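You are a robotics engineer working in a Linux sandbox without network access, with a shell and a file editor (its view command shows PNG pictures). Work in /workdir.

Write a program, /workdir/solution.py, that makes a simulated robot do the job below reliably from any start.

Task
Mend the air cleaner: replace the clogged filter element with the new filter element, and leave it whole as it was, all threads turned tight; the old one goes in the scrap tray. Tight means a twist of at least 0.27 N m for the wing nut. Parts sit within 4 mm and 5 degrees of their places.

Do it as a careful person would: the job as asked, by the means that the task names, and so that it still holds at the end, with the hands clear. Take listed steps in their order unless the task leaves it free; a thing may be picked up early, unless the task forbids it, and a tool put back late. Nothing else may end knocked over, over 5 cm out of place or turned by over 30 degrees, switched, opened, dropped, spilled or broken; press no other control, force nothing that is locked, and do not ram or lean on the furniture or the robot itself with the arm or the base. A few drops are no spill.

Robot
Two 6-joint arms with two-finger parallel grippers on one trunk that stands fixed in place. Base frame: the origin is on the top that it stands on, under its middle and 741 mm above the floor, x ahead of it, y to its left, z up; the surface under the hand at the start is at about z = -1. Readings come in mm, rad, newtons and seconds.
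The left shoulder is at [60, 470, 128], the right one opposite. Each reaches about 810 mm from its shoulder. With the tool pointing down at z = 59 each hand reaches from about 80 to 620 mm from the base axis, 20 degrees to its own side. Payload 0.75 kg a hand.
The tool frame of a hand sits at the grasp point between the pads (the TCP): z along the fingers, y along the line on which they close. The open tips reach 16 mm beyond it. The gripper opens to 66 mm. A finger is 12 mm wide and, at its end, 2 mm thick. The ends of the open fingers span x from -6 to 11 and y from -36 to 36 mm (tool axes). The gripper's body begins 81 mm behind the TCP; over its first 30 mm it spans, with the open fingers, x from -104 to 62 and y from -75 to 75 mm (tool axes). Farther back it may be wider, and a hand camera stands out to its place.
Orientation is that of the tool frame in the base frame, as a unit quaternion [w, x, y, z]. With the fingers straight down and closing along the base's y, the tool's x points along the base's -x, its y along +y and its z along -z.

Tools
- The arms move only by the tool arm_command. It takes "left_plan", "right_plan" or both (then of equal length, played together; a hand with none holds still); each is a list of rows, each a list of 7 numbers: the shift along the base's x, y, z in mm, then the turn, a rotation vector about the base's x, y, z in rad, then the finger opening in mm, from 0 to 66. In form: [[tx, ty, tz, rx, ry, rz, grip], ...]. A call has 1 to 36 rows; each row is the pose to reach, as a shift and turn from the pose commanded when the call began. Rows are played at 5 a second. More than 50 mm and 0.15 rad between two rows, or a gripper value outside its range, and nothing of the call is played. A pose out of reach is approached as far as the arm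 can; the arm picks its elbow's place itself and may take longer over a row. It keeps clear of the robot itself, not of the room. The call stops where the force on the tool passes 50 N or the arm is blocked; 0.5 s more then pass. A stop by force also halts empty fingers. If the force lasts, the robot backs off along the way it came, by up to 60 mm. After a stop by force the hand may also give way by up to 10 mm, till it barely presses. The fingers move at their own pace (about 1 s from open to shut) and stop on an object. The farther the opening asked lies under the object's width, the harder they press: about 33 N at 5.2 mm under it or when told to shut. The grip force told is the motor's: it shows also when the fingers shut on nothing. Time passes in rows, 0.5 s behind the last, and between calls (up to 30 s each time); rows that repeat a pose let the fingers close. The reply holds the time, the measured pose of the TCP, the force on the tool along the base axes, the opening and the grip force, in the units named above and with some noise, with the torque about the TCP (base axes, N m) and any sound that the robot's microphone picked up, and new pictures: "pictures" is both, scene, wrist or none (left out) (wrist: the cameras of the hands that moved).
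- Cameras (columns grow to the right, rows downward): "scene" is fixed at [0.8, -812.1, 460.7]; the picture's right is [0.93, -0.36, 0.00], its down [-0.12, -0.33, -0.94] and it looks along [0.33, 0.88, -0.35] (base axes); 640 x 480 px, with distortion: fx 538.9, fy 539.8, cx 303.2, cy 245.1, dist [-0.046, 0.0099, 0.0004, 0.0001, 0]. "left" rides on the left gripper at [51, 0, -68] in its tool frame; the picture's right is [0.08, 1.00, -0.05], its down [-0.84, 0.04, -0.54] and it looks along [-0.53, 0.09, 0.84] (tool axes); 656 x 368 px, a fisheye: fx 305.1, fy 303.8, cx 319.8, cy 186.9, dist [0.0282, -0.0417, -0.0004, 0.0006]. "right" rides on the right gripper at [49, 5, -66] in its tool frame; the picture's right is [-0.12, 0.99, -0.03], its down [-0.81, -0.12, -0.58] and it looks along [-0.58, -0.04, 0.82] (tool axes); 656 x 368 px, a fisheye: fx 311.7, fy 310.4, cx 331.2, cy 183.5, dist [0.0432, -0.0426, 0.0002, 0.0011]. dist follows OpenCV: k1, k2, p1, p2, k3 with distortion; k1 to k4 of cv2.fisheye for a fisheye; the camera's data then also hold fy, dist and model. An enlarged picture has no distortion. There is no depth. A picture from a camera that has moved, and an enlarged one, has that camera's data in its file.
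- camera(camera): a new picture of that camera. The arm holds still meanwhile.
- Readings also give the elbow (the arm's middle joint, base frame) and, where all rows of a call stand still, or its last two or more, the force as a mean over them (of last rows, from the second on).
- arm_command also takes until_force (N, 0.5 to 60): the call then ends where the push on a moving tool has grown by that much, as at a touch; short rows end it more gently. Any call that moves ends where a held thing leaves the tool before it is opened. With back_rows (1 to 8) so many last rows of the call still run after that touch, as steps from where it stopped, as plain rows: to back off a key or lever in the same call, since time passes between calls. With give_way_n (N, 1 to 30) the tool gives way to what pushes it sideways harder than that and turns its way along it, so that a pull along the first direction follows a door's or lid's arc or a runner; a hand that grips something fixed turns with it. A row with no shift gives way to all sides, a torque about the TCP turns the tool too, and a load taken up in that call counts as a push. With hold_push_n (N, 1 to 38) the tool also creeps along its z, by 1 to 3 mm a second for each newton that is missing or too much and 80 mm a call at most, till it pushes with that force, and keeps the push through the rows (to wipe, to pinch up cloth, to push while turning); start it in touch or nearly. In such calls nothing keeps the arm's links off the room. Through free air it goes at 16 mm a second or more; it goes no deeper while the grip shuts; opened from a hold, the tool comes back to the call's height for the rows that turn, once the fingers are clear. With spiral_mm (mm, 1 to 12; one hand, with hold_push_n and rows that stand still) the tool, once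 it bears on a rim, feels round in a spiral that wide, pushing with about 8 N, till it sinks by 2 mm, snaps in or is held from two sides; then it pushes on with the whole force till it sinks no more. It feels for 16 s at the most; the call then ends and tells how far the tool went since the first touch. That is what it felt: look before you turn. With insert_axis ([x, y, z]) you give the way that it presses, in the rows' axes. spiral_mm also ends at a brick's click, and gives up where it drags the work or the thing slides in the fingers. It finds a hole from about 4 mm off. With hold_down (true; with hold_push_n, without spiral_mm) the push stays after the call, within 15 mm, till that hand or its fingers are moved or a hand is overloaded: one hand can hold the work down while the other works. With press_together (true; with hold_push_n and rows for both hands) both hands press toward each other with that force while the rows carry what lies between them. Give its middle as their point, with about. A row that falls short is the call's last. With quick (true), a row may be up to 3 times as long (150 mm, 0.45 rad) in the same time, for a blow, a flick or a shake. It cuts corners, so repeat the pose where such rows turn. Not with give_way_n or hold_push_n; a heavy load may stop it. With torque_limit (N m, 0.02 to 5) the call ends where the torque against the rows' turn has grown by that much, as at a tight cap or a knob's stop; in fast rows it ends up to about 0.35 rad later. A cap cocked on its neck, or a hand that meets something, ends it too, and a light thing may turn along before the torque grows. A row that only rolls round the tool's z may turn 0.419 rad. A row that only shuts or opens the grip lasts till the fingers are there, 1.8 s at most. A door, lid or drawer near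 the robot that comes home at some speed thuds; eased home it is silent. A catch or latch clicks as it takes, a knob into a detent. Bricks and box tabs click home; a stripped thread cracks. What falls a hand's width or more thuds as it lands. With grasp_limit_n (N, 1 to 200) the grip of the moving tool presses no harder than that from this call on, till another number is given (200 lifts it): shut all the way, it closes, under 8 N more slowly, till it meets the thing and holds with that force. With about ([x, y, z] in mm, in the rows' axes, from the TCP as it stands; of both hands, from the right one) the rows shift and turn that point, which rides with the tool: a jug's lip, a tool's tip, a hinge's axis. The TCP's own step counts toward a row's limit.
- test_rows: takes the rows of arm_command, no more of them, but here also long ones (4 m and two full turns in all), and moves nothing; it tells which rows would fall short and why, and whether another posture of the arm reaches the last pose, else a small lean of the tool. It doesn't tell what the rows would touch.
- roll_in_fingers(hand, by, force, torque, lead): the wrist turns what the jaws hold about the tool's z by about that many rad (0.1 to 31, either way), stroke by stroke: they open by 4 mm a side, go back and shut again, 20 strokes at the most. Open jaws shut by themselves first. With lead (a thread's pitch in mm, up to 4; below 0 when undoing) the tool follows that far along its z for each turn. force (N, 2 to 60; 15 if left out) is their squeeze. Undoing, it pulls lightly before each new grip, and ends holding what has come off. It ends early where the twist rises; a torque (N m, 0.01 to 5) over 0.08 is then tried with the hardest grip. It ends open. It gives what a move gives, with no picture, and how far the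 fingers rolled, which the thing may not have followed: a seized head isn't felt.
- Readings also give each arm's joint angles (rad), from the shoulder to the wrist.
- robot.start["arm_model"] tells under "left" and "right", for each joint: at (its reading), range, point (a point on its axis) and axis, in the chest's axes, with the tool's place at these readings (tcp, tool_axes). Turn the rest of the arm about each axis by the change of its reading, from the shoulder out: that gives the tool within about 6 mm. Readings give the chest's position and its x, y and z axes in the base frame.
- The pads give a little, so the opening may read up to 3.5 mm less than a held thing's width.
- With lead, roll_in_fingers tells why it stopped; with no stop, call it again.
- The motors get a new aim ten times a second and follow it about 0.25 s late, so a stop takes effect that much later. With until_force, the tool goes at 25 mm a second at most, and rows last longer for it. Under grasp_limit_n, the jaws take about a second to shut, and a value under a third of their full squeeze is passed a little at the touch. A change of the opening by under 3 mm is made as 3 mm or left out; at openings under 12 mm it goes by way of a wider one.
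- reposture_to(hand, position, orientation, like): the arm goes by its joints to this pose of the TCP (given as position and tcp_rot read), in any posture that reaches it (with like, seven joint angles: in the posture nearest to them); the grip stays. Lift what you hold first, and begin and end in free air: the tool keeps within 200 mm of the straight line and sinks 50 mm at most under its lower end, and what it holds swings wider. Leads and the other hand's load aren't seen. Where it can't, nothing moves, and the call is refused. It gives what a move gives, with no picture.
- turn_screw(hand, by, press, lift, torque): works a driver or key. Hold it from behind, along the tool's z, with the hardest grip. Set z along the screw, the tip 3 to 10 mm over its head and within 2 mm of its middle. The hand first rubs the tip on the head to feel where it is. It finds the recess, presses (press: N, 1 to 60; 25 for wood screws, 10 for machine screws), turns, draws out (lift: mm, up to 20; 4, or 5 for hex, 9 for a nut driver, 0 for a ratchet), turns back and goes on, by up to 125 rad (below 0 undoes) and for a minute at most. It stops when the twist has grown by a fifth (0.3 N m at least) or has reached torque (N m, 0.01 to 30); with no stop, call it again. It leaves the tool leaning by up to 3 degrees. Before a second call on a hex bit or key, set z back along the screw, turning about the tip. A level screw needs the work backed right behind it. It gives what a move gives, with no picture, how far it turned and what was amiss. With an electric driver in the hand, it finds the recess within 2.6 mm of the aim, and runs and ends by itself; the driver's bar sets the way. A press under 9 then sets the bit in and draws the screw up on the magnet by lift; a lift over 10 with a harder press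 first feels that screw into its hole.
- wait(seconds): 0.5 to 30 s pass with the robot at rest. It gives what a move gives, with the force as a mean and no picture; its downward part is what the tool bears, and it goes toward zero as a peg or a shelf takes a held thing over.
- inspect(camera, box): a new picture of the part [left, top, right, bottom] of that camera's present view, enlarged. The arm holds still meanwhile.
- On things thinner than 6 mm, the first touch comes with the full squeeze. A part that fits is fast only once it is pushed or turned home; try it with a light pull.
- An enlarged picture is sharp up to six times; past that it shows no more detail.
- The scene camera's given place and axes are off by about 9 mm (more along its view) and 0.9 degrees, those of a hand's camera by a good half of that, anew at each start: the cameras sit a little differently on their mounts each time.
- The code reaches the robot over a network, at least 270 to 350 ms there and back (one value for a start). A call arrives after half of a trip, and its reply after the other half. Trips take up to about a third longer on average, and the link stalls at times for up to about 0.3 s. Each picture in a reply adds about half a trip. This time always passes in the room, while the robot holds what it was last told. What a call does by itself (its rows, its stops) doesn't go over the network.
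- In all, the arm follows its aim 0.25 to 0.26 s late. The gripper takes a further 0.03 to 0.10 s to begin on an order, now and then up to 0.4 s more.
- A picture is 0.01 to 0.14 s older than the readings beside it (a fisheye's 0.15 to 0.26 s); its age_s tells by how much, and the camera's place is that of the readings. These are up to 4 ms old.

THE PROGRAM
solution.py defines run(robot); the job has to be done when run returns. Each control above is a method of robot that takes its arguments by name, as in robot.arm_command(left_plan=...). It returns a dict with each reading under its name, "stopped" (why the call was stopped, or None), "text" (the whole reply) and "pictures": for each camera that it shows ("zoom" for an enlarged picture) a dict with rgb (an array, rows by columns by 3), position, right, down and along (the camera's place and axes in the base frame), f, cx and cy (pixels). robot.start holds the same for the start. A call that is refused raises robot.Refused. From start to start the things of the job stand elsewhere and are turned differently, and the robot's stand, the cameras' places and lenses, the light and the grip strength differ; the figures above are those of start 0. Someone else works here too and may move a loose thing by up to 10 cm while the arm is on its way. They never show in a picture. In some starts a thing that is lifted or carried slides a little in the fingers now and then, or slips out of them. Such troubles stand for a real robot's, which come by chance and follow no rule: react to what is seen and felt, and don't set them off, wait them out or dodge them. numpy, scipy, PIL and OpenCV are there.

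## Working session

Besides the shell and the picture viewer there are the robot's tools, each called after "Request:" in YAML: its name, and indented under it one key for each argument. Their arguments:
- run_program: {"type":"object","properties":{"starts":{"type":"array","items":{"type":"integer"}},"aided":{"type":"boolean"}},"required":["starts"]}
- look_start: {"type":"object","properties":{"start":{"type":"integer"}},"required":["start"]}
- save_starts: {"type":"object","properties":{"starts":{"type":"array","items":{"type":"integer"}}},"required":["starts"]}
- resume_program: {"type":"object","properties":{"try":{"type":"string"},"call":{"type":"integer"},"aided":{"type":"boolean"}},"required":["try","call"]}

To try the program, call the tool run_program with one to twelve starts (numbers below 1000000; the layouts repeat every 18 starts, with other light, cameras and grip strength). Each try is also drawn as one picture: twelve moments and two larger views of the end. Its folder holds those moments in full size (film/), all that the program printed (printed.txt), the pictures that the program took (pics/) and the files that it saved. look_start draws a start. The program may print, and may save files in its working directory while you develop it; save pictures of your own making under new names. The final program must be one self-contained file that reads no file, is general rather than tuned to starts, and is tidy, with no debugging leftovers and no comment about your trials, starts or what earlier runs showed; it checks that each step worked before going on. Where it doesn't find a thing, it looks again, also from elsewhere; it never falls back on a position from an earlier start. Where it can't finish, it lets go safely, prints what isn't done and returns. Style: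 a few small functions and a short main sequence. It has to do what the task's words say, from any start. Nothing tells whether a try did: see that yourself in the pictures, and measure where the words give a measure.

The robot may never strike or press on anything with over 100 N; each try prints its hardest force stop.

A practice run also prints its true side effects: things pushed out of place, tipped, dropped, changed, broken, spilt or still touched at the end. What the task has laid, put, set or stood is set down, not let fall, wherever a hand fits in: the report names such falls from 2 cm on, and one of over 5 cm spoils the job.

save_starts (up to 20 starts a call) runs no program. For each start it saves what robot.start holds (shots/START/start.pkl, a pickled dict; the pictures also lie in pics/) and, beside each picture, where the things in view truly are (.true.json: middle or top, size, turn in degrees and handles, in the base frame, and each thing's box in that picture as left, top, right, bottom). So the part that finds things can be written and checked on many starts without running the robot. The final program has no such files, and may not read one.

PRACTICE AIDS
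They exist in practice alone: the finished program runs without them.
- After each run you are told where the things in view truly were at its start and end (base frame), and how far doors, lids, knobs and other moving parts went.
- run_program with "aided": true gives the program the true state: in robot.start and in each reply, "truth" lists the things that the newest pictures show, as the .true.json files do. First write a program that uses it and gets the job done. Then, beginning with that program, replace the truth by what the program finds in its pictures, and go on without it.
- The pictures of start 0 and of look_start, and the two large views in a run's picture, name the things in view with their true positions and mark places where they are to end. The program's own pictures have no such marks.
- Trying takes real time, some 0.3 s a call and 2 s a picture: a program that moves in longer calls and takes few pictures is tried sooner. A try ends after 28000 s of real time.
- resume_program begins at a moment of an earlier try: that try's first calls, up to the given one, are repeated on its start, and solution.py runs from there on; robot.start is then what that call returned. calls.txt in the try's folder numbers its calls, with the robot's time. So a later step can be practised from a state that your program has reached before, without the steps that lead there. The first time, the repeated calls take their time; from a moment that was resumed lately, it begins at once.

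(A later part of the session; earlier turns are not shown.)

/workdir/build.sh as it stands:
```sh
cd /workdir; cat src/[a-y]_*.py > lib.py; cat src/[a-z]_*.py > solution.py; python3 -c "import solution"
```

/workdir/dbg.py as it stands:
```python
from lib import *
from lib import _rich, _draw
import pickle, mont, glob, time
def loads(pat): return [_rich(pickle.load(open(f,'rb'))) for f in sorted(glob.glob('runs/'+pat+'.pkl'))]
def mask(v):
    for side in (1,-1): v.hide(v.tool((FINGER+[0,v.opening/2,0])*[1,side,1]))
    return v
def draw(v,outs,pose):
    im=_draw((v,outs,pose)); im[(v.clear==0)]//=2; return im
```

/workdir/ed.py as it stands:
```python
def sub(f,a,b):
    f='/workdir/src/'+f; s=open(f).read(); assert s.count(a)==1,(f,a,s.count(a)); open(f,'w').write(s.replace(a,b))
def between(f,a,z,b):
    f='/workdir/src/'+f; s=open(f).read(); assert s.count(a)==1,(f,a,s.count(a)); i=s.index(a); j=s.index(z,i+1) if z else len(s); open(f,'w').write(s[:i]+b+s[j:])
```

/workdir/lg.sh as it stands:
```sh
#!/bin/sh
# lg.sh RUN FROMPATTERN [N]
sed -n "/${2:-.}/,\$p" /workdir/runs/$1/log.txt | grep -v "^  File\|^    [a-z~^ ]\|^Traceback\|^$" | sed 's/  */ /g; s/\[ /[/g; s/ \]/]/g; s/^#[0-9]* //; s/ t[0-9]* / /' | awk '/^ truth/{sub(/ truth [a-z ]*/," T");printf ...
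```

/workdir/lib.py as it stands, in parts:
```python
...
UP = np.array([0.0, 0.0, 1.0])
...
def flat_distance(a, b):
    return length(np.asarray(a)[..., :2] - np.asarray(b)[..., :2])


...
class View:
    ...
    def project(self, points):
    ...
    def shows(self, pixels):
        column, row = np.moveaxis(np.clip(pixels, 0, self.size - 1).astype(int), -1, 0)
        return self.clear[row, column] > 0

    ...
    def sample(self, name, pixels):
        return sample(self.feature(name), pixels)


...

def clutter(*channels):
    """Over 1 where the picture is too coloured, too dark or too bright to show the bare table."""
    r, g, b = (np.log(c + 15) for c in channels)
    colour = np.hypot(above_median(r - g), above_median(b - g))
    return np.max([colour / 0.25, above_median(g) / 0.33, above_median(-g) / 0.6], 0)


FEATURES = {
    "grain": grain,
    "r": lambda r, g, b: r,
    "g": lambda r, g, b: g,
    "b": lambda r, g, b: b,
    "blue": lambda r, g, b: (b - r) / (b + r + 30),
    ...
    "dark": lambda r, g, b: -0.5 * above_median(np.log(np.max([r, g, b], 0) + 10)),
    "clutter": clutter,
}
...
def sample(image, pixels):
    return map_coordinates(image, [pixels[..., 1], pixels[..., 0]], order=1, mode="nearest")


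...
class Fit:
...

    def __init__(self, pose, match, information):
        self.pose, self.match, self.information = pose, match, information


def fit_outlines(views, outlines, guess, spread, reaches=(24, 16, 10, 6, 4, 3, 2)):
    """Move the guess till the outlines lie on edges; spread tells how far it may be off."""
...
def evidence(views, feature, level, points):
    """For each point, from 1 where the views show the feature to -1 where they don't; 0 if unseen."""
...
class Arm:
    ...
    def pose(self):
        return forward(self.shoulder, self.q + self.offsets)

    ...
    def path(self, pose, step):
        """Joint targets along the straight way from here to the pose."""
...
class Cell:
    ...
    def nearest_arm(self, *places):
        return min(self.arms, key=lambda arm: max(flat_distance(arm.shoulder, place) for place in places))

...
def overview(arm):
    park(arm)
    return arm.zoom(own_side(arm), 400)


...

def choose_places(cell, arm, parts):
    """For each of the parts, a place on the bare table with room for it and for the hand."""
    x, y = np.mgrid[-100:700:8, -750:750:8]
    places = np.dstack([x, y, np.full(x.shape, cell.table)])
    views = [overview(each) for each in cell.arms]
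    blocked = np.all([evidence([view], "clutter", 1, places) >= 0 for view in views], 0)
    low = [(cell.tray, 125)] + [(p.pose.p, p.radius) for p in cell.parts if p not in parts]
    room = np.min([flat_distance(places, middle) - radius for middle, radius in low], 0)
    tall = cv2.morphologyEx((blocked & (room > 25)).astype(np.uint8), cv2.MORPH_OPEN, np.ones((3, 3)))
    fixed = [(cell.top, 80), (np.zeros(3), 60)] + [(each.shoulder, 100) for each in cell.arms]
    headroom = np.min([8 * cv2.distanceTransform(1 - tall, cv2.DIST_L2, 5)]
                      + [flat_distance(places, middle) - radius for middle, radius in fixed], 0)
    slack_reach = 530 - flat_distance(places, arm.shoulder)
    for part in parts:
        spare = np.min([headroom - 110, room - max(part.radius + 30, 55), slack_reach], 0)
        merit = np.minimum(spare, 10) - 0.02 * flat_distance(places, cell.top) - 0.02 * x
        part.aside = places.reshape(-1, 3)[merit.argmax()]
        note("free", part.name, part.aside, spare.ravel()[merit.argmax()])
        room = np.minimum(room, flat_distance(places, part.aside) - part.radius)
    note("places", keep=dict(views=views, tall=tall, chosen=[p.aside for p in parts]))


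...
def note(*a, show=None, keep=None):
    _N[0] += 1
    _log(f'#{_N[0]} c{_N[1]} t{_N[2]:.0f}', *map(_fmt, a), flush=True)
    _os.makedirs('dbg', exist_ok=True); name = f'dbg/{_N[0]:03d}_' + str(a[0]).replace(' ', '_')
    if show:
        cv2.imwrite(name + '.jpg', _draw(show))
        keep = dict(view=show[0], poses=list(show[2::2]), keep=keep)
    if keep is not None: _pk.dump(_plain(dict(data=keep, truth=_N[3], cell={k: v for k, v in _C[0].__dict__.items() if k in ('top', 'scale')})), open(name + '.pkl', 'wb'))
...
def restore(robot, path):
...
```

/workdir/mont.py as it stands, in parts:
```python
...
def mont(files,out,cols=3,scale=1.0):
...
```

```bash
cd /workdir && ./lg.sh $(ls runs | grep '^019' | head -1) . 400 | cut -c1-150 | sed -n 1,200p
```

```text
c6 rough [337.5 108.5 140.] 0.0
c8 rough [341. -21. 140.] 0.51
c10 sight left 0.8 [381.05 -67.51 107.28]
c12 sight left 0.89 [374.38 -38.82 105.03]
c14 sight left 0.95 [371.38 -45.25 106.62]
c16 sight left 0.88 [363.32 -64.78 109.85]
c18 sight left 0.88 [349.54 -49.62 103.82]
c20 sight left 0.91 [353.2 -71.65 110.52]
c24 fingers left 0.97
c28 sight right 0.9 [371.3 -29.65 117.31]
c30 sight right 0.95 [363.31 -37.11 112.58]
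c32 sight right 0.97 [363.03 -38.87 117.67]
c34 sight right 0.93 [361.51 -34.88 117.43]
c36 sight right 0.83 [359.04 -38.16 116.62]
c38 sight right 0.96 [364.76 -31.09 116.51]
c42 fingers right 1.0
c42 cal left [-0.24 -0.68 0.8 -0.12 -0.3 -2.68] [9.33 0.92 -9.28] [0.32 -0.43 -0.13]
c42 cal right [-0.69 -0.56 0.09 1.22 1.91 0.99] [-1.42 -0.37 2.54] [0.2 -0.19 0.06]
c42 cleaner [355.28 -46.79 130.17] size 129.53 rms 0.87
c46 tray [378.8 302.56 33.51]
c48 spotted new element [192. -304. 1.51] 0.65
c53 measured new element 0.94 [190.74 -301.13 -0.96] [-1.26 2.87 -2.47] 0.93 T[195.0, -300.0, 18.0] yaw 165.0 tilt 0 [-1.0, 38.0]
c57 free lid [156. -94. 1.51] 12.13
c57 free sealing washer [308. -246. 1.51] 14.74
c57 free wing nut [108. -214. 1.51] 6.65
c57 places
CHECKPOINT cal call 57
c59 nut 0.57 [0. 0.4 -0.7] 77.92 T[359.0, -46.0, 146.0] yaw -101.0 tilt 0 [137.0, 156.0]
c65 grip shift 0 [-0.79 0.08 3.08]
c65 gripped 23.3 2.74
c67 nut 0.65 [0. 0. -0.7] 77.92 T[359.0, -46.0, 146.0] yaw -101.0 tilt 0 [137.0, 156.0]
c71 gripped 11.9 2.74
c74 pull 7 0.05 -12.0 12.7
c76 nut 0.6 [0. 0. 0.7] 2.86 T[359.0, -46.0, 147.0] yaw -176.0 tilt 0 [137.0, 156.0]
c81 gripped 11.9 0.91
c83 pull 7 0.02 -5.4 11.9
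c85 nut 0.64 [0. 0. 0.7] 29.22 T[359.0, -46.0, 147.0] yaw 30.0 tilt 0 [138.0, 157.0]
c90 gripped 12.0 0.45
c92 pull 7 1.55 -11.8 11.9
c93 grip shift 60 [1.15 -0.21 -3.19]
c94 nut 0.63 [0.4 0. 1.4] 29.22 T[359.0, -46.0, 148.0] yaw -150.0 tilt 0 [138.0, 157.0]
c98 gripped 11.9 0.45
c100 pull 7 -0.02 -6.4 11.9
c101 grip shift 60 [0.39 0.52 -4.7]
c102 nut 0.63 [0.4 0. 1.4] 29.22 T[359.0, -46.0, 148.0] yaw 31.0 tilt 0 [139.0, 158.0]
c107 grip shift 0 [1.05 -0.07 2.35]
c107 gripped 23.3 0.45
c109 nut 0.62 [0.4 0. 0.7] 30.37 T[359.0, -46.0, 148.0] yaw 31.0 tilt 0 [139.0, 158.0]
c113 gripped 11.9 0.43
c115 pull 7 -0.1 -10.1 11.9
c116 grip shift 60 [0.35 1. -4.19]
c117 nut 0.62 [0.4 0. 2.8] 29.22 T[359.0, -46.0, 149.0] yaw -150.0 tilt 0 [139.0, 158.0]
c121 gripped 11.9 0.45
c123 pull 7 0.77 -10.7 11.9
c124 grip shift 60 [0.61 0.4 -4.18]
c125 nut 0.65 [0.4 0. 2.8] 29.22 T[359.0, -46.0, 149.0] yaw 31.0 tilt 0 [140.0, 159.0]
c129 gripped 11.9 0.45
c131 pull 7 -0.03 -11.0 11.9
c133 nut 0.66 [-0.4 -0.4 2.1] 30.37 T[359.0, -46.0, 150.0] yaw -149.0 tilt 0 [140.0, 159.0]
c137 gripped 11.9 0.43
c139 pull 7 0.08 -12.3 11.9
c140 grip shift 60 [0.84 0.27 -2.4]
c141 nut 0.62 [0. 0. 4.2] 29.22 T[359.0, -46.0, 150.0] yaw 31.0 tilt 0 [141.0, 160.0]
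c145 gripped 11.9 0.45
c147 pull 7 6.13 -5.9 11.9
c148 pull 24 23.61 -7.3 11.9
c153 held wing nut 0.47 11.9 [3.46 -0.15 15.86] [-0.88 -0.15 0.24 0.14 0.13 -0.13] T[112.0, -213.0, 40.0] yaw 81.0 tilt 1 [30.0, 50.0]
c160 lowered -4.5 -2.27 18.8 2.5
c168 measured wing nut 0.52 [109.26 -212.98 -1.67] [-0.34 -1.3 -3.18] 0.3 T[113.0, -211.0, 9.0] yaw 81.0 tilt 0 [-1.0, 18.0]
CHECKPOINT parked_win call 168
c173 measured sealing washer 0.62 [355.74 -46.98 130.1] [0.46 -0.19 -0.06] 1.22 T[360.0, -46.0, 133.0] yaw -89.0 tilt 0 [128.0, 137.0]
c173 grasp sealing washer right lean 0.0 cost 2.23 [0.98 0.63 0.91 -0.04 1.59 0.08]
c175 hover sealing washer 0.63 [0.44 0.4 0.17] T[360.0, -46.0, 133.0] yaw -89.0 tilt 0 [128.0, 137.0]
c183 held sealing washer 0.4 23.8 [4.91 0.04 16.36] [0.22 0.04 -0.65 0.01 -0.04 -0.] T[358.0, -48.0, 164.0] yaw -90.0 tilt 2 [159.0, 168.0]
c188 held sealing washer 0.42 23.8 [4.84 0.01 16.37] [-0.08 -0.03 0.01 0.01 -0. -0.] T[313.0, -245.0, 32.0] yaw -110.0 tilt 1 [28.0, 36.0]
c195 lowered -4.5 -0.78 18.0 2.5
c203 measured sealing washer 0.73 [307.42 -246.23 0.5] [0.48 0.56 -1.01] 2.31 T[312.0, -245.0, 3.0] yaw -110.0 tilt 0 [-1.0, 7.0]
CHECKPOINT parked_sea call 203
c208 measured lid 0.71 [356.65 -46.36 104.73] [1.37 0.44 0.36] 0.27 T[360.0, -46.0, 116.0] yaw -101.0 tilt 0 [103.0, 128.0]
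c208 grasp lid right lean 0.0 cost 2.28 [0.97 0.62 0.97 -0.03 1.52 0.07]
c210 hover lid 0.71 [-0.32 -1.08 -0.89] T[360.0, -46.0, 116.0] yaw -101.0 tilt 0 [103.0, 128.0]
c218 held lid 0.68 41.2 [5.26 -0.05 29.35] [1.79 -0.05 0.47 0.05 -0.35 -0.] T[360.0, -47.0, 169.0] yaw -100.0 tilt 0 [156.0, 183.0]
c223 held lid 0.64 41.2 [5.25 -0.1 29.33] [-0.01 -0.05 -0.02 0.01 -0.03 0.] T[160.0, -93.0, 45.0] yaw -70.0 tilt 1 [31.0, 58.0]
c231 lowered -7.0 -3.8 10.3 -3.7
c239 measured lid 0.84 [156.07 -92.4 -2.24] [-0.27 0.24 -3.74] 0.4 T[159.0, -91.0, 12.0] yaw -70.0 tilt 0 [-1.0, 24.0]
CHECKPOINT parked_lid call 239
c243 nutfar
c245 nutfar
c247 nutfar
c251 measured clogged element 0.87 [355.47 -47.13 73.67] [0.19 -0.34 1.] 0.31 T[359.0, -46.0, 91.0] yaw -101.0 tilt 0 [71.0, 110.0]
c251 grasp clogged element left lean 0.0 cost 2.9 [-1.03 0.75 0.82 0.01 1.57 -1.33]
c253 hover clogged element 0.87 [-0.23 -0.16 -0.42] T[359.0, -46.0, 91.0] yaw -101.0 tilt 0 [71.0, 110.0]
c261 held clogged element 0.82 15.2 [4.09 -50.59 37.8] [-0.45 -0.07 0.41 0.02 -0.57 -0.] T[358.0, -44.0, 172.0] yaw -101.0 tilt 6 [144.0, 200.0]
c265 tray now [382.13 299.58 33.51] T[385.0, 304.0, 16.0] yaw -114.0 tilt 0 [-1.0, 32.0]
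c268 held clogged element 0.92 15.2 [4.08 -50.52 37.76] [-0.01 0.07 -0.03 -0.05 -0.02 -0.] T[387.0, 302.0, 82.0] yaw -141.0 tilt 1 [61.0, 103.0]
c287 lowered -4.5 -1.41 11.0 -0.6
c297 measured clogged element 0.88 [385.1 298.69 3.97] [1.34 -0.25 -1.54] 0.33 T[388.0, 300.0, 23.0] yaw -141.0 tilt 0 [3.0, 42.0]
c300 tray now [383.97 300.92 33.51] T[385.0, 304.0, 16.0] yaw -114.0 tilt 0 [-1.0, 32.0]
CHECKPOINT scrapped call 300
c306 measured new element 0.94 [190.87 -300.87 -1.21] [0.13 0.26 -0.25] 0.56 T[195.0, -300.0, 18.0] yaw 165.0 tilt 0 [-1.0, 38.0]
c306 grasp new element right lean 0.0 cost 0.03 [0.7 -0.23 2.52 -0.03 0.82 -0.02]
c310 hover new element 0.93 [-0.21 0.32 -0.16] T[195.0, -300.0, 18.0] yaw 165.0 tilt 0 [-1.0, 38.0]
c317 held new element 0.94 14.4 [3.36 50.21 36.85] [0.38 -0.31 -0.9 -0.2 -1.54 0.] T[197.0, -301.0, 45.0] yaw 166.0 tilt 0 [25.0, 64.0]
c322 held new element 0.94 14.4 [3.41 50.33 36.92] [0.05 0.12 0.07 0.02 -0.07 0.] T[359.0, -47.0, 181.0] yaw 156.0 tilt 1 [159.0, 202.0]
c331 lowered -3.69 1.18 12.0 0.2
c332 held new element 0.97 14.4 [3.06 50.31 36.85] [-0.35 -0.02 -0.07 -0.02 -0.89 0.] T[360.0, -45.0, 91.0] yaw 156.0 tilt 0 [71.0, 111.0]
c332 offered new element [1.38 1.68 1.24] 1.34
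c341 measured new element 0.91 [356.4 -45.4 73.3] [-0.27 -0.29 -0.61] 0.18 T[360.0, -45.0, 91.0] yaw 156.0 tilt 0 [71.0, 110.0]
CHECKPOINT on_new call 341
c346 measured lid 0.83 [156.59 -92.5 -2.12] [0.52 -0.11 0.12] 0.57 T[159.0, -91.0, 12.0] yaw -70.0 tilt 0 [-1.0, 24.0]
c346 grasp lid right lean 0.0 cost 2.19 [1.34 0.31 1.86 -0.03 0.94 -0.08]
c348 hover lid 0.74 [0.31 -0.38 -0.37] T[159.0, -91.0, 12.0] yaw -70.0 tilt 0 [-1.0, 24.0]
c357 held lid 0.65 41.2 [5.26 -0.03 28.93] [0.85 -0.03 -0.02 -0.12 -0.47 0.] T[158.0, -91.0, 39.0] yaw -70.0 tilt 1 [25.0, 52.0]
c362 held lid 0.69 41.2 [5.31 0.04 29.] [0.05 0.07 0.07 0.08 -0.28 0.] T[360.0, -46.0, 179.0] yaw -60.0 tilt 1 [165.0, 194.0]
c381 lowered -3.1 -0.32 15.0 0.3
c382 held lid 0.58 41.2 [5.19 -0.06 28.87] [-0.12 -0.1 -0.14 0.14 0.07 0.] T[359.0, -45.0, 116.0] yaw -50.0 tilt 0 [103.0, 128.0]
c382 offered lid [1.14 0.13 -0.19] 0.47
c390 measured lid 0.71 [355.87 -45.85 104.88] [-0.55 0.81 0.7] 0.46 T[359.0, -45.0, 116.0] yaw -50.0 tilt 0 [103.0, 128.0]
CHECKPOINT on_lid call 390
c395 measured sealing washer 0.7 [307.03 -246.78 -0.44] [-0.39 -0.55 -0.94] 2.38 T[312.0, -245.0, 3.0] yaw -110.0 tilt 0 [-1.0, 7.0]
c395 grasp sealing washer right lean 0.0 cost 2.05 [0.77 0.19 2.11 -0.07 0.83 0.25]
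c397 hover sealing washer 0.69 [0.35 0.19 0.91] T[312.0, -245.0, 3.0] yaw -110.0 tilt 0 [-1.0, 7.0]
c402 grip shift 0 [0.03 2.69 0.5]
c404 held sealing washer 0.4 23.5 [3.67 -0.03 16.59] [-0.27 -0.03 -1.47 -0.03 -0.04 0.] T[314.0, -247.0, 32.0] yaw -114.0 tilt 2 [27.0, 36.0]
c409 held sealing washer 0.5 23.5 [3.56 -0.14 16.93] [-0.1 -0.12 0.34 -0.01 -0.01 -0.] T[358.0, -45.0, 164.0] yaw -104.0 tilt 1 [159.0, 169.0]
c421 lowered -4.95 -0.26 18.7 0.0
c422 held sealing washer 0.63 23.5 [3.55 -0.16 17.02] [-0.01 -0.01 0.09 0.03 0.01 -0.] T[359.0, -46.0, 133.0] yaw -105.0 tilt 1 [129.0, 137.0]
c422 offered sealing washer [0.35 -0.16 -0.35] 0.5
c424 grip shift 39.5 [0.79 2.77 -0.42]
c430 measured sealing washer 0.65 [355.38 -47.5 130.03] [-0.26 -0.55 0.21] 1.2 T[359.0, -46.0, 133.0] yaw -105.0 tilt 0 [128.0, 137.0]
CHECKPOINT on_sea call 430
c435 measured wing nut 0.51 [109.39 -212.87 -1.59] [0.13 0.11 0.08] 0.19 T[113.0, -211.0, 9.0] yaw 81.0 tilt 0 [-1.0, 18.0]
c435 grasp wing nut right lean 0.0 cost 0.0 [1.4 -0.01 2.38 -0.03 0.75 -0.03]
c437 hover wing nut 0.53 [-0.14 -0.19 -0.27] T[113.0, -211.0, 9.0] yaw 81.0 tilt 0 [-1.0, 18.0]
c444 held wing nut 0.5 11.9 [3.79 -0.27 16.82] [0.11 -0.27 0.25 0.12 0.12 0.73] T[113.0, -210.0, 37.0] yaw 81.0 tilt 0 [27.0, 46.0]
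c449 held wing nut 0.62 11.9 [3.5 -0.29 17.53] [-0.29 -0.02 0.71 0.05 0.08 -0.23] T[361.0, -47.0, 170.0] yaw -166.0 tilt 0 [160.0, 179.0]
c456 lowered -1.05 3.26 18.6 -4.5
c457 held wing nut 0.56 11.9 [2.34 -0.23 17.59] [-1.16 0.06 0.07 -0.13 0.02 -0.26] T[359.0, -46.0, 150.0] yaw -166.0 tilt 0 [141.0, 160.0]
c457 offered wing nut [-0.24 0.02 3.19] 0.63
c460 held wing nut 0.52 11.9 [2.28 -0.23 17.64] [-0.06 0. 0.05 0.24 0. -0.55] T[359.0, -46.0, 150.0] yaw -81.0 tilt 0 [140.0, 159.0]
c461 pull 7 0.11 -14.3 11.9
c462 grip shift 60 [-0.11 0.37 -2.77]
c467 measured wing nut 0.64 [355.14 -46.74 142.53] [0.36 0.36 0.84] 0.42 T[359.0, -46.0, 150.0] yaw -81.0 tilt 0 [140.0, 159.0]
CHECKPOINT started call 467
c468 nut 0.66 [0. 0. 3.76] 97.98 T[359.0, -46.0, 150.0] yaw -81.0 tilt 0 [140.0, 159.0]
c474 gripped 12.0 -0.75
c476 stroke -0.04
c477 grip shift 60 [0.74 0.04 -3.62]
c478 nut 0.6 [0. 0.4 3.06] 80.79 T[359.0, -46.0, 149.0] yaw 82.0 tilt 0 [140.0, 159.0]
c484 gripped 11.9 -0.45
c486 stroke -0.06
c488 nut 0.56 [0. 0.4 3.06] 80.79 T[359.0, -46.0, 149.0] yaw -98.0 tilt 0 [139.0, 158.0]
c492 gripped 11.9 -0.45
c494 stroke -0.04
c496 nut 0.61 [0. -0.4 0.96] 80.79 T[359.0, -46.0, 148.0] yaw 82.0 tilt 0 [139.0, 158.0]
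c500 gripped 11.9 -0.45
c502 stroke -0.04
c504 nut 0.59 [0. 0.4 1.66] 80.79 T[359.0, -46.0, 148.0] yaw -98.0 tilt 0 [138.0, 157.0]
c508 gripped 11.9 -0.45
c510 stroke -0.06
c512 nut 0.63 [0. 0. 0.96] 80.79 T[359.0, -46.0, 147.0] yaw 82.0 tilt 0 [138.0, 157.0]
c516 gripped 11.9 -0.45
c518 stroke -0.05
c520 nut 0.62 [0. 0. 0.26] 80.79 T[359.0, -46.0, 147.0] yaw -98.0 tilt 0 [138.0, 157.0]
c524 gripped 11.9 -0.45
c526 stroke -0.06
c528 nut 0.66 [0. 0. -0.44] 80.79 T[359.0, -46.0, 147.0] yaw 82.0 tilt 0 [137.0, 156.0]
c532 gripped 11.9 -0.45
c534 stroke -0.24
c536 nut 0.62 [0. 0. -0.44] 91.67 T[359.0, -46.0, 146.0] yaw -86.0 tilt 0 [137.0, 156.0]
c540 gripped 11.9 -0.64
 ! c541 stopped in row 26 (right hand): the torque grew by the amount asked; the commanded pose is now the measured one
c541 snug -0.2 0.84
CHECKPOINT snug call 541
c542 nut 0.48 [0.4 0. -1.14] 39.53 T[359.0, -46.0, 146.0] yaw -139.0 tilt 0 [137.0, 156.0]
```

```bash
cd /workdir && ./lg.sh 020_start13 . 80 | cut -c1-170; cat runs/020_start13/printed.txt | tail -20; ls runs/020_start13
```

```text
c558 nut 0.63 [0.4 0. -0.36] 125.48 T[271.0, -44.0, 158.0] yaw -55.0 tilt 0 [147.0, 168.0]
c563 gripped 13.7 -1.09
-63:-0.11:-9:14 -60:-0.15:-14:14 -57:-0.10:-10:14 -53:-0.24:-14:14 -50:-0.31:-23:14 -47:-0.12:-17:14 -43:-0.21:-14:14 -40:-0.29:-23:14 -37:-0.33:-22:14 -33:-0.24:-21:14 -
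 ! c597 ["right hand out of reach, approached as far as the arm can: row 1 (row 1: the arm can't take that pose from this posture; short b
c598 nut 0.53 [0. 0.4 -0.36] 53.29 T[271.0, -44.0, 158.0] yaw -125.0 tilt 0 [147.0, 168.0]

calls.txt
dbg
film
film.png
log.txt
pics
printed.txt
solution.py
trace.pkl
```

```bash
cd /workdir && for s in 3 5 7 13 16; do echo == $s; ./lg.sh 019_start$s . 900 | grep "pull\|gripped\|stroke\|snug\|TROUBLE\|CHECKPOINT started" | sed 's/^c[0-9]* //' | tr '\n' '|' | cut -c1-2200; echo; done
```

```text
== 3
gripped 25.2 0.52|gripped 13.2 0.52|pull 7 0.14 -3.1 13.0|gripped 13.0 0.41|pull 7 0.09 -2.5 13.2|gripped 13.2 0.41|pull 7 0.14 -12.2 13.2|gripped 13.2 0.41|pull 7 0.14 -5.3 13.2|gripped 13.2 0.41|pull 7 0.13 -10.6 13.2|gripped 13.2 0.41|pull 7 0.23 -6.3 13.2|gripped 13.2 0.41|pull 7 0.15 -10.9 13.2|gripped 13.2 0.41|pull 7 0.18 -13.4 13.2|gripped 13.2 0.41|pull 7 0.16 -4.7 13.2|gripped 25.2 0.44|gripped 13.2 0.41|pull 7 5.06 -5.5 13.0|pull 24 24.12 -6.8 13.0|TROUBLE the new element is no longer where it was T[310.0, -236.0, 19.0] yaw 173.0 tilt 0 [-2.0, 40.0]|pull 7 0.11 -9.2 13.5|CHECKPOINT started call 502|gripped 13.5 -0.71|stroke -0.06|gripped 13.2 -0.44|snug 0.08 -0.43|CHECKPOINT snug call 525|

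== 5
gripped 25.2 1.02|gripped 13.4 1.02|pull 7 0.12 -13.5 13.2|gripped 13.2 0.43|pull 7 0.01 -13.7 13.2|gripped 13.2 0.41|pull 7 -0.07 -12.3 13.2|gripped 13.2 0.41|pull 7 0.01 -13.5 13.2|gripped 18.9 0.43|pull 7 0.12 -10.2 13.0|gripped 13.2 0.43|pull 7 -0.11 -8.3 13.2|gripped 13.2 0.41|pull 7 0.1 -14.4 13.2|gripped 13.2 0.43|pull 7 7.43 -8.1 13.0|pull 24 24.91 -9.1 13.0|pull 7 0.05 -14.1 13.4|CHECKPOINT started call 467|gripped 13.4 -0.71|stroke 0.0|gripped 13.2 -0.42|stroke -0.02|gripped 13.2 -0.42|stroke -0.05|gripped 13.2 -0.42|stroke -0.04|gripped 13.2 -0.42|stroke -0.05|gripped 13.2 -0.42|stroke -0.01|gripped 13.2 -0.42|stroke -0.07|gripped 13.2 -0.42|stroke -0.2|gripped 13.4 -0.79|snug 0.14 -0.61|CHECKPOINT snug call 538|

== 7
gripped 13.9 0.56|pull 7 0.24 -6.0 13.9|gripped 13.9 0.45|pull 7 0.28 -7.6 13.9|gripped 13.9 0.45|pull 7 0.3 -13.4 13.9|gripped 13.9 0.45|pull 7 0.26 -6.9 13.9|gripped 13.9 0.45|pull 7 0.24 -12.0 13.9|gripped 13.9 0.45|pull 7 0.13 -14.1 13.9|gripped 13.9 0.45|pull 7 0.27 -15.2 13.9|gripped 13.9 0.45|pull 7 0.27 -14.4 13.9|gripped 13.9 0.43|pull 7 0.27 -14.6 13.9|gripped 13.9 0.45|pull 7 0.11 -14.9 13.9|gripped 13.9 0.45|pull 7 0.26 -14.0 13.9|gripped 13.9 0.45|pull 7 1.41 -8.7 13.9|gripped 13.9 0.45|pull 7 3.0 -7.7 13.9|gripped 13.9 0.48|pull 7 6.58 -7.2 14.6|pull 24 31.91 -10.4 14.6|TROUBLE the lid slipped out of the fingers T[177.0, -89.0, 14.0] yaw -65.0 tilt 0 [0.0, 29.0]|pull 7 0.16 -13.9 13.9|CHECKPOINT started call 539|gripped 13.9 -0.75|stroke -0.07|gripped 13.9 -0.45|stroke -0.07|gripped 13.9 -0.45|stroke -0.04|gripped 13.9 -0.45|stroke -0.08|gripped 13.9 -0.45|stroke -0.08|gripped 13.9 -0.45|stroke -0.05|gripped 13.9 -0.45|stroke -0.07|gripped 13.9 -0.45|stroke -0.07|gripped 13.9 -0.45|stroke -0.07|gripped 13.9 -0.45|stroke -0.02|gripped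 13.9 -0.45|snug 0.06 1.66|CHECKPOINT snug call 630|

== 13
gripped 13.7 -0.29|pull 7 0.19 -29.8 14.4|gripped 13.7 0.97|pull 7 0.01 -23.4 13.7|gripped 13.7 0.46|pull 7 2.41 -26.4 14.1|gripped 26.3 0.43|gripped 13.7 0.46|pull 7 3.38 -26.0 14.1|pull 24 19.98 -2.4 0.0|gripped 13.7 0.46|pull 7 4.07 -26.6 13.7|pull 24 21.8 2.0 0.0|gripped 13.7 0.43|pull 7 0.71 -25.7 13.7|gripped 13.7 0.46|pull 7 1.59 -24.7 13.7|gripped 13.7 0.43|pull 7 0.79 -25.2 13.7|gripped 13.7 0.46|pull 7 1.3 -23.5 13.7|gripped 13.7 0.43|pull 7 4.6 -7.6 13.7|pull 24 22.69 -6.1 13.7|pull 7 1.88 -25.1 13.7|CHECKPOINT started call 492|gripped 13.7 -0.77|stroke -0.07|gripped 13.7 -0.45|stroke -0.06|gripped 13.7 -0.45|stroke -0.04|gripped 13.7 -0.45|stroke -0.08|gripped 13.7 -0.45|stroke -0.11|gripped 13.7 -0.45|stroke -0.05|gripped 13.7 -0.45|stroke -0.08|gripped 13.7 -0.45|snug 0.12 2.03|CHECKPOINT snug call 556|

== 16
gripped 13.8 2.72|pull 7 2.53 -28.4 14.5|gripped 13.8 0.99|pull 7 3.66 -23.6 13.9|pull 24 20.29 0.6 0.0|gripped 13.8 0.46|pull 7 4.83 -24.6 13.9|pull 24 20.27 1.1 0.0|gripped 13.8 0.49|pull 7 7.75 -24.5 14.1|pull 24 20.96 1.3 0.0|gripped 13.8 0.46|pull 7 7.76 -24.3 13.9|pull 24 21.75 0.6 0.0|gripped 13.8 0.49|pull 7 3.13 -24.4 13.9|pull 24 22.53 -0.3 0.0|gripped 13.8 0.46|pull 7 4.4 -23.6 13.9|pull 24 23.06 1.6 0.0|gripped 13.8 0.46|pull 7 3.53 -24.1 13.9|pull 24 25.46 0.0 0.0|gripped 13.8 0.38|pull 7 4.59 -24.5 13.9|pull 24 20.9 0.7 0.0|gripped 13.8 0.49|pull 7 2.51 -24.0 13.9|gripped 13.8 0.46|pull 7 6.52 -8.0 13.8|pull 24 22.39 -7.7 13.8|pull 7 4.56 -24.3 13.9|pull 24 20.37 -0.1 0.0|CHECKPOINT started call 512|gripped 13.8 -0.74|stroke -0.03|gripped 13.8 -0.45|stroke -0.02|gripped 13.8 -0.42|stroke -0.08|gripped 13.8 -0.42|stroke -0.03|gripped 13.8 -0.45|stroke -0.1|gripped 13.8 -0.45|stroke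 -0.08|gripped 13.8 -0.45|stroke -0.06|gripped 13.8 -0.42|stroke -0.04|gripped 13.8 -0.42|stroke -0.04|gripped 13.8 -0.45|snug 0.19 1.12|CHECKPOINT snug call 591|
```

```bash
cd /workdir && for s in 13 3 5 7 16 0; do grep -h "free \|cleaner \[\| tray \[\|measured new" runs/019_start$s/log.txt | head -6 | sed 's/^#[0-9]* c[0-9]* t[0-9]* //; s/  */ /g' | cut -c1-60 | tr '\n' '|'; echo; done
cat > t4.py <<'E'
from dbg import *
ims=[]
for s in (13,3,5,7,16,0):
    d=loads(f'019_start{s}/dbg/*places')[0]; D=d['data']
    x,y=np.mgrid[-100:700:2,-750:750:2]; pl=np.dstack([x,y,np.full(x.shape,D['chosen'][0][2])])
    im=np.zeros(x.shape+(3,),np.uint8)
    for v,side in zip(D['views'],(1,-1)):
        px=v.project(pl); ok=v.shows(px)&(y*side>=0)
        im[ok]=np.stack([sample(v.rgb[...,c],px) for c in (2,1,0)],-1)[ok]
    t=cv2.resize(D['tall'],im.shape[1::-1],interpolation=0); e=cv2.morphologyEx(t,cv2.MORPH_GRADIENT,np.ones((2,2))); im[e>0]=(0,255,255)
    for p in D['chosen']: cv2.circle(im,(int((p[1]+750)/2),int((p[0]+100)/2)),8,(0,255,0),2)
    ims.append(np.ascontiguousarray(im[::-1,::-1]))
mont.mont(ims,'/tmp/m.jpg',2,0.9)
E
python3 t4.py
```

```text
cleaner [275.66 -45.52 139.38] size 147.17 rms 0.93|tray [ 160.03 -245.88 25.19]|measured new element 0.94 [296.56 293.12 -7.53] [-7.44 -2.88|free lid [ 260. -566. -6.81] 11.94|free sealing washer [ 276. -398. -6.81] 11.29|free wing nut [ 420. -686. -6.81] 9.88|
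cleaner [386.35 19.43 139.63] size 140.27 rms 0.94|tray [318.61 361.02 32.29]|measured new element 0.98 [ 266.18 -286.94 -2.5 ] [ 2.18 1.0|free lid [180. 2. 0.29] 10.01|free sealing washer [260. 178. 0.29] 11.45|free wing nut [444. 218. 0.29] 10.21|
cleaner [397.28 27.16 133.85] size 140.28 rms 0.61|tray [381.5 379.5 26.51]|measured new element 0.98 [ 360.59 -308.26 -7.59] [ 0.59 3.7|free lid [180. 26. -5.49] 11.87|free sealing washer [228. 154. -5.49] 10.69|free wing nut [292. 202. -5.49] 11.03|
cleaner [382.89 -83.35 152.44] size 148.97 rms 1.21|tray [359.76 237.09 36.47]|measured new element 0.98 [ 375.93 -363.7 1.54] [-0.07 4.3 -|free lid [172. -86. 4.47] 11.45|free sealing washer [ 116. -222. 4.47] 13.03|free wing nut [ 212. -222. 4.47] 11.35|
cleaner [ 316.35 -122.61 149.24] size 148.49 rms 1.13|tray [353.18 225.43 33.75]|measured new element 0.94 [ 218.23 -263.13 0.02] [ 2.23 0.87|free lid [180. 26. 1.75] 11.68|free sealing washer [ 116. -174. 1.75] 9.88|free wing nut [ 84. -254. 1.75] 7.33|
cleaner [355.28 -46.79 130.17] size 129.53 rms 0.87|tray [378.8 302.56 33.51]|measured new element 0.94 [ 190.74 -301.13 -0.96] [-1.26 2.8|free lid [156. -94. 1.51] 12.13|free sealing washer [ 308. -246. 1.51] 14.74|free wing nut [ 108. -214. 1.51] 6.65|
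```

View /tmp/m.jpg

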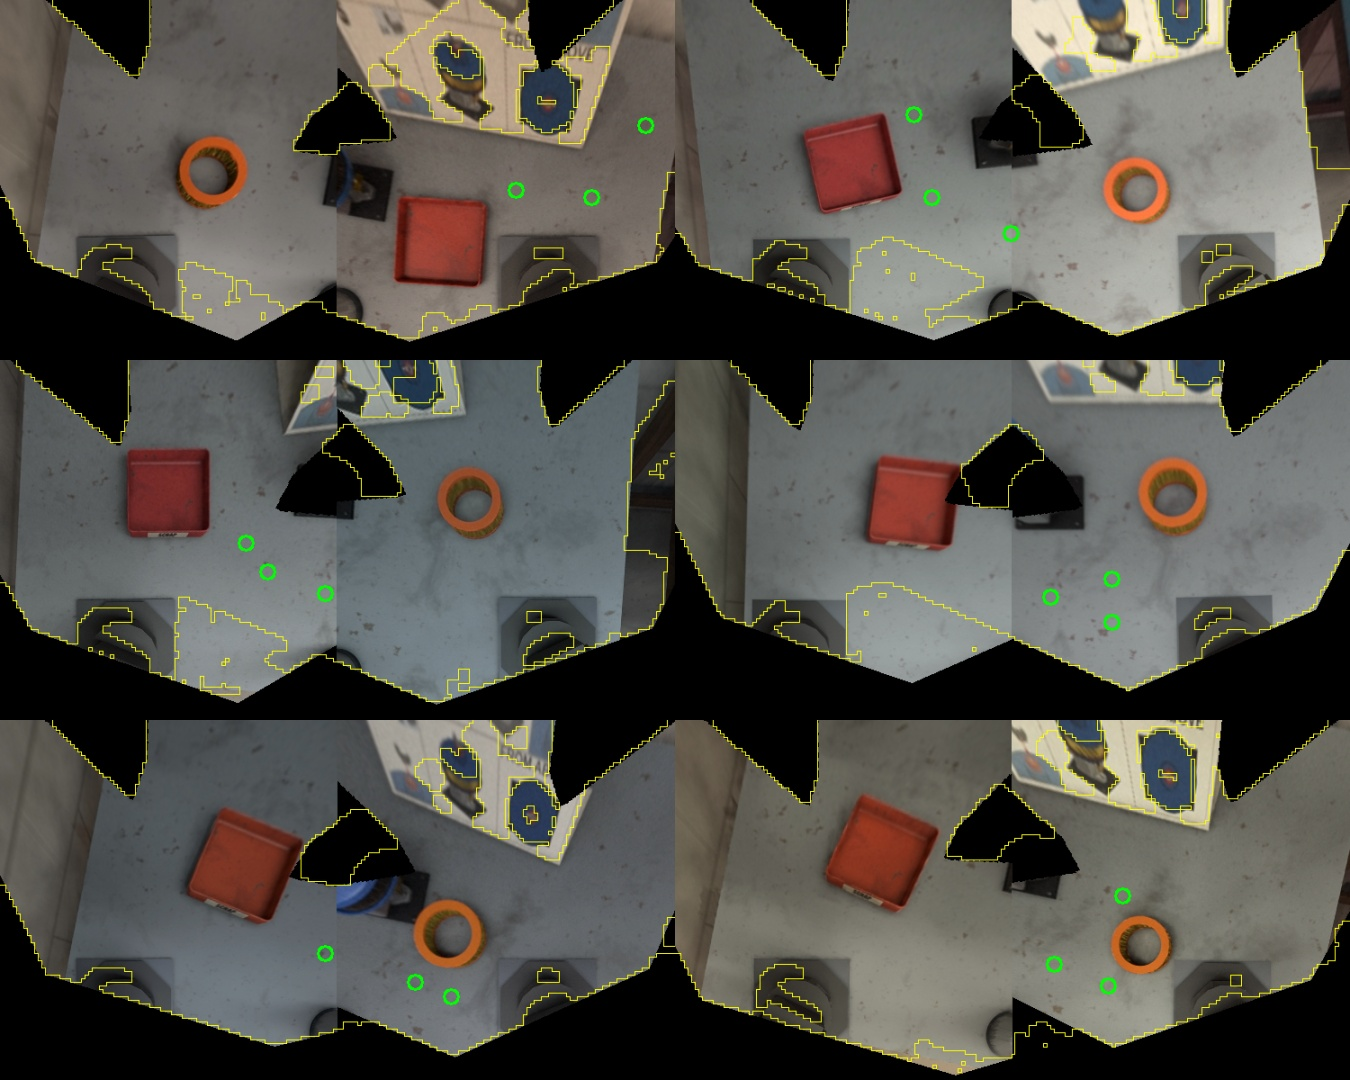

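```bash
cd /workdir && cat > t4.py <<'E'
from dbg import *
import sys
def edges(*channels):
    logs=[cv2.GaussianBlur(np.log(c+15),(0,0),1.0) for c in channels]
    return np.max([cv2.morphologyEx(c,cv2.MORPH_GRADIENT,np.ones((5,5))) for c in logs],0)
FEATURES['edges']=edges
ims=[]
for s in (13,3,5,7,16,0):
    d=loads(f'019_start{s}/dbg/*places')[0]; D=d['data']
    x,y=np.mgrid[-100:700:2,-750:750:2]; pl=np.dstack([x,y,np.full(x.shape,D['chosen'][0][2])])
    im=np.zeros(x.shape+(3,),np.uint8)
    for v,side in zip(D['views'],(1,-1)):
        px=v.project(pl); ok=v.shows(px)&(y*side>=0)
        e=v.sample('edges',px)
        im[ok]=np.stack([np.clip(e*1000,0,255),(e>0.08)*200,(e>0.14)*255],-1)[ok]
    ims.append(np.ascontiguousarray(im[::-1,::-1]))
mont.mont(ims,'/tmp/m.jpg',2,0.9)
E
python3 t4.py
```

```text
(no output)
```

View /tmp/m.jpg

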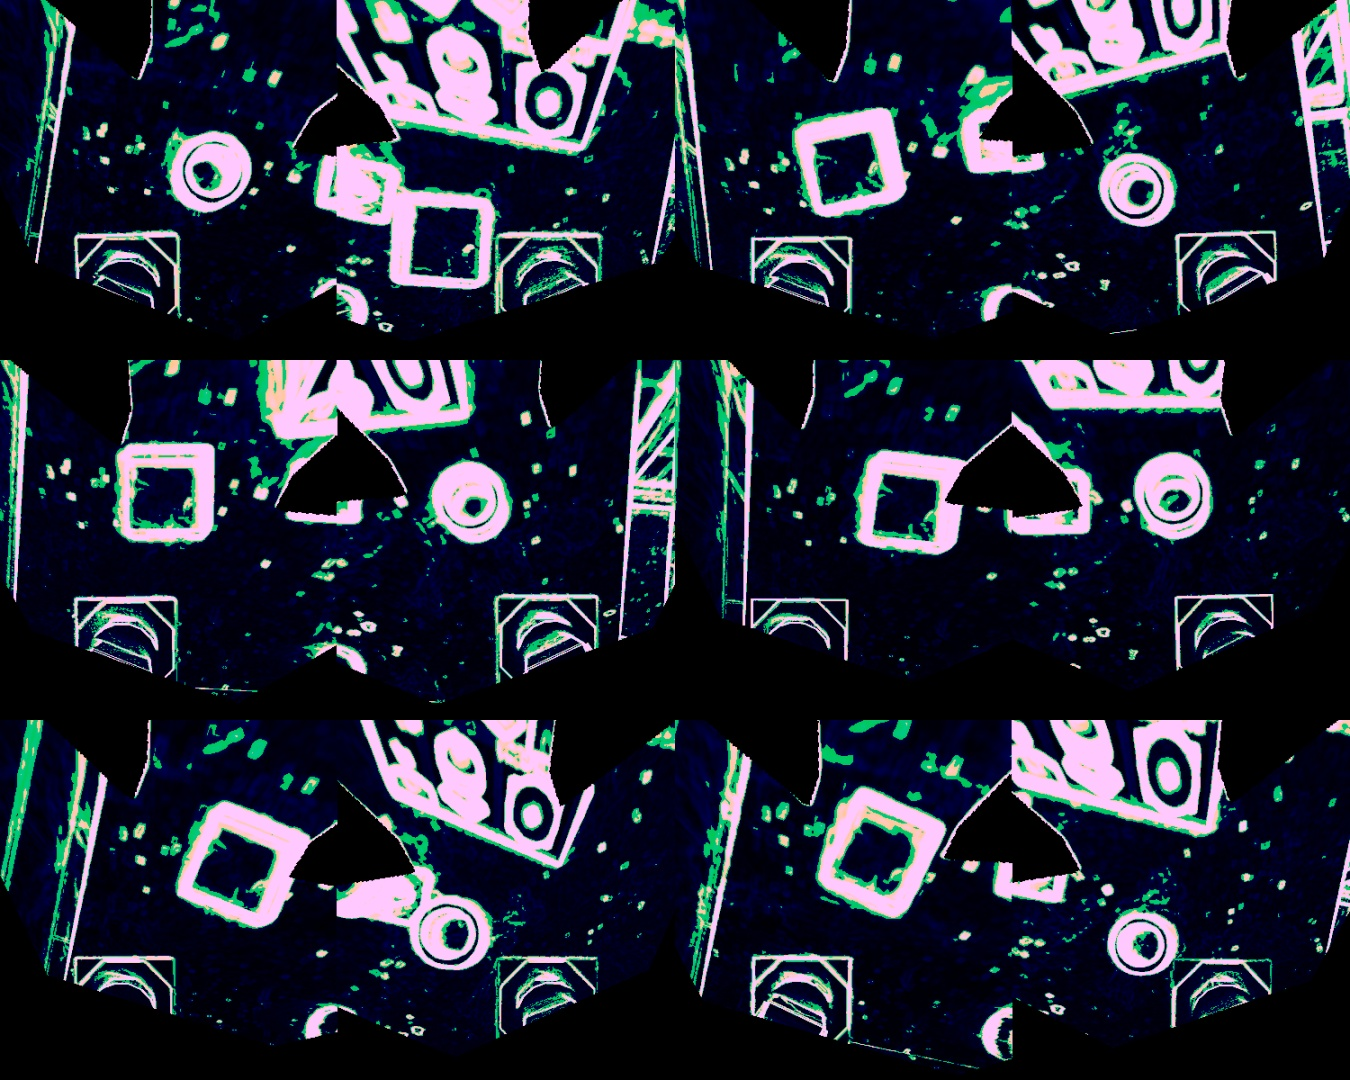

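```bash
cd /workdir && cat > /tmp/e.py <<'E'
import sys; sys.path.insert(0,'/workdir')
from ed import *
between('b_see.py','def clutter(','FEATURES = {','''def edges(*channels):
    """The greatest contrast among near pixels."""
    logs = [cv2.GaussianBlur(np.log(c + 15), (0, 0), 1) for c in channels]
    return np.max([cv2.morphologyEx(c, cv2.MORPH_GRADIENT, np.ones((5, 5))) for c in logs], 0)


''')
sub('b_see.py','"clutter": clutter','"edges": edges')
sub('b_see.py','information)\n\n\n\n','information)\n\n\n')
between('e_cell.py','\ndef choose_places(',None,'''def distance_to(mask, step):
    """For each cell of a map, how far it is to the mask, specks left aside."""
    _, blobs, stats, _ = cv2.connectedComponentsWithStats(mask.astype(np.uint8))
    large = stats[:, 2:4].max(1) * step > 60
    return step * cv2.distanceTransform(np.uint8(~(mask & large[blobs])), cv2.DIST_L2, 5)


def free_places(cell, arm, parts, views):
    """For each of the parts, a place on the bare table with room for it and for the hand."""
    x, y = np.mgrid[-100:700:4, -750:750:4]
    places = np.dstack([x, y, np.full(x.shape, cell.table)])
    taken = np.all([evidence([view], "edges", 0.14, places) >= 0 for view in views], 0)

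    def clearance(discs):
        return np.min([flat_distance(places, middle) - radius for middle, radius in discs], 0)

    bases = [(each.shoulder, 100) for each in cell.arms]
    room = clearance([(cell.tray, 125), (cell.top, 100)] + [(middle, 125) for middle, _ in bases]
                     + [(p.pose.p, p.radius) for p in cell.parts if p not in parts])
    headroom = np.minimum(distance_to(taken & (room > 45), 4), clearance([(cell.top, 80), (0 * UP, 60)] + bases))
    room = np.minimum(room, distance_to(taken, 4) + 10)
    for part in parts:
        spare = np.min([headroom - 110, room - max(part.radius + 30, 55), 530 - flat_distance(places, arm.shoulder)], 0)
        merit = np.minimum(spare, 10) - 0.04 * flat_distance(places, cell.top) - 0.04 * np.maximum(x, 200)
        part.aside = places.reshape(-1, 3)[merit.argmax()]
        note("free", part.name, part.aside, spare.ravel()[merit.argmax()])
        room = np.minimum(room, flat_distance(places, part.aside) - part.radius)
    note("places", keep=dict(views=views, tall=np.uint8(headroom > 110), chosen=[p.aside for p in parts]))


def choose_places(cell, arm, parts):
    free_places(cell, arm, parts, [overview(each) for each in cell.arms])
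''')
E
python3 /tmp/e.py; sh build.sh
cat > t4.py <<'E'
from dbg import *
import lib,os
class R: start={}
ims=[]
for s in (13,3,5,7,16,0):
    d=loads(f'019_start{s}/dbg/*places')[0]; D=d['data']
    cell=restore(R,f'runs/019_start{s}/ck_cal.pkl'); nut,washer,lid,old,new=cell.parts
    got={}
    lib.note=lambda *a,keep=None,**k: got.update(keep) if keep else print(*map(lib._fmt,a),end='|')
    free_places(cell,cell.nearest_arm(cell.top),[lid,washer,nut],D['views']); D=got; print()
    x,y=np.mgrid[-100:700:2,-750:750:2]; pl=np.dstack([x,y,np.full(x.shape,D['chosen'][0][2])])
    im=np.zeros(x.shape+(3,),np.uint8)
    for v,side in zip(D['views'],(1,-1)):
        px=v.project(pl); ok=v.shows(px)&(y*side>=0)
        im[ok]=np.stack([sample(v.rgb[...,c],px) for c in (2,1,0)],-1)[ok]
    t=cv2.resize(D['tall'],im.shape[1::-1],interpolation=0); e=cv2.morphologyEx(t,cv2.MORPH_GRADIENT,np.ones((2,2))); im[e>0]=(0,255,255)
    for p in D['chosen']: cv2.circle(im,(int((p[1]+750)/2),int((p[0]+100)/2)),8,(0,255,0),2)
    ims.append(np.ascontiguousarray(im[::-1,::-1]))
mont.mont(ims,'/tmp/m.jpg',2,0.7)
E
python3 t4.py
```

```text
free lid [ 272.   -614.     -6.81] 4.36|free sealing washer [ 264.   -398.     -6.81] 2.79|free wing nut [148.    70.    -6.81] -17.83|
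free lid [192.   102.     0.29] 10.16|free sealing washer [188.   -34.     0.29] 9.98|free wing nut [172.   238.     0.29] 11.38|
free lid [192.   -22.    -5.49] 10.07|free sealing washer [200.   114.    -5.49] 10.22|free wing nut [256.   170.    -5.49] 10.23|
free lid [ 168.   -102.      4.47] 10.28|free sealing washer [ 204.   -238.      4.47] 10.28|free wing nut [196.    34.     4.47] 7.9|
free lid [176.    38.     1.75] 5.94|free sealing washer [ 124.   -166.      1.75] 7.18|free wing nut [  88.   -246.      1.75] 9.44|
free lid [ 164.   -122.      1.51] 9.97|free sealing washer [176.    38.     1.51] 7.45|free wing nut [ 320.   -246.      1.51] 12.31|
```

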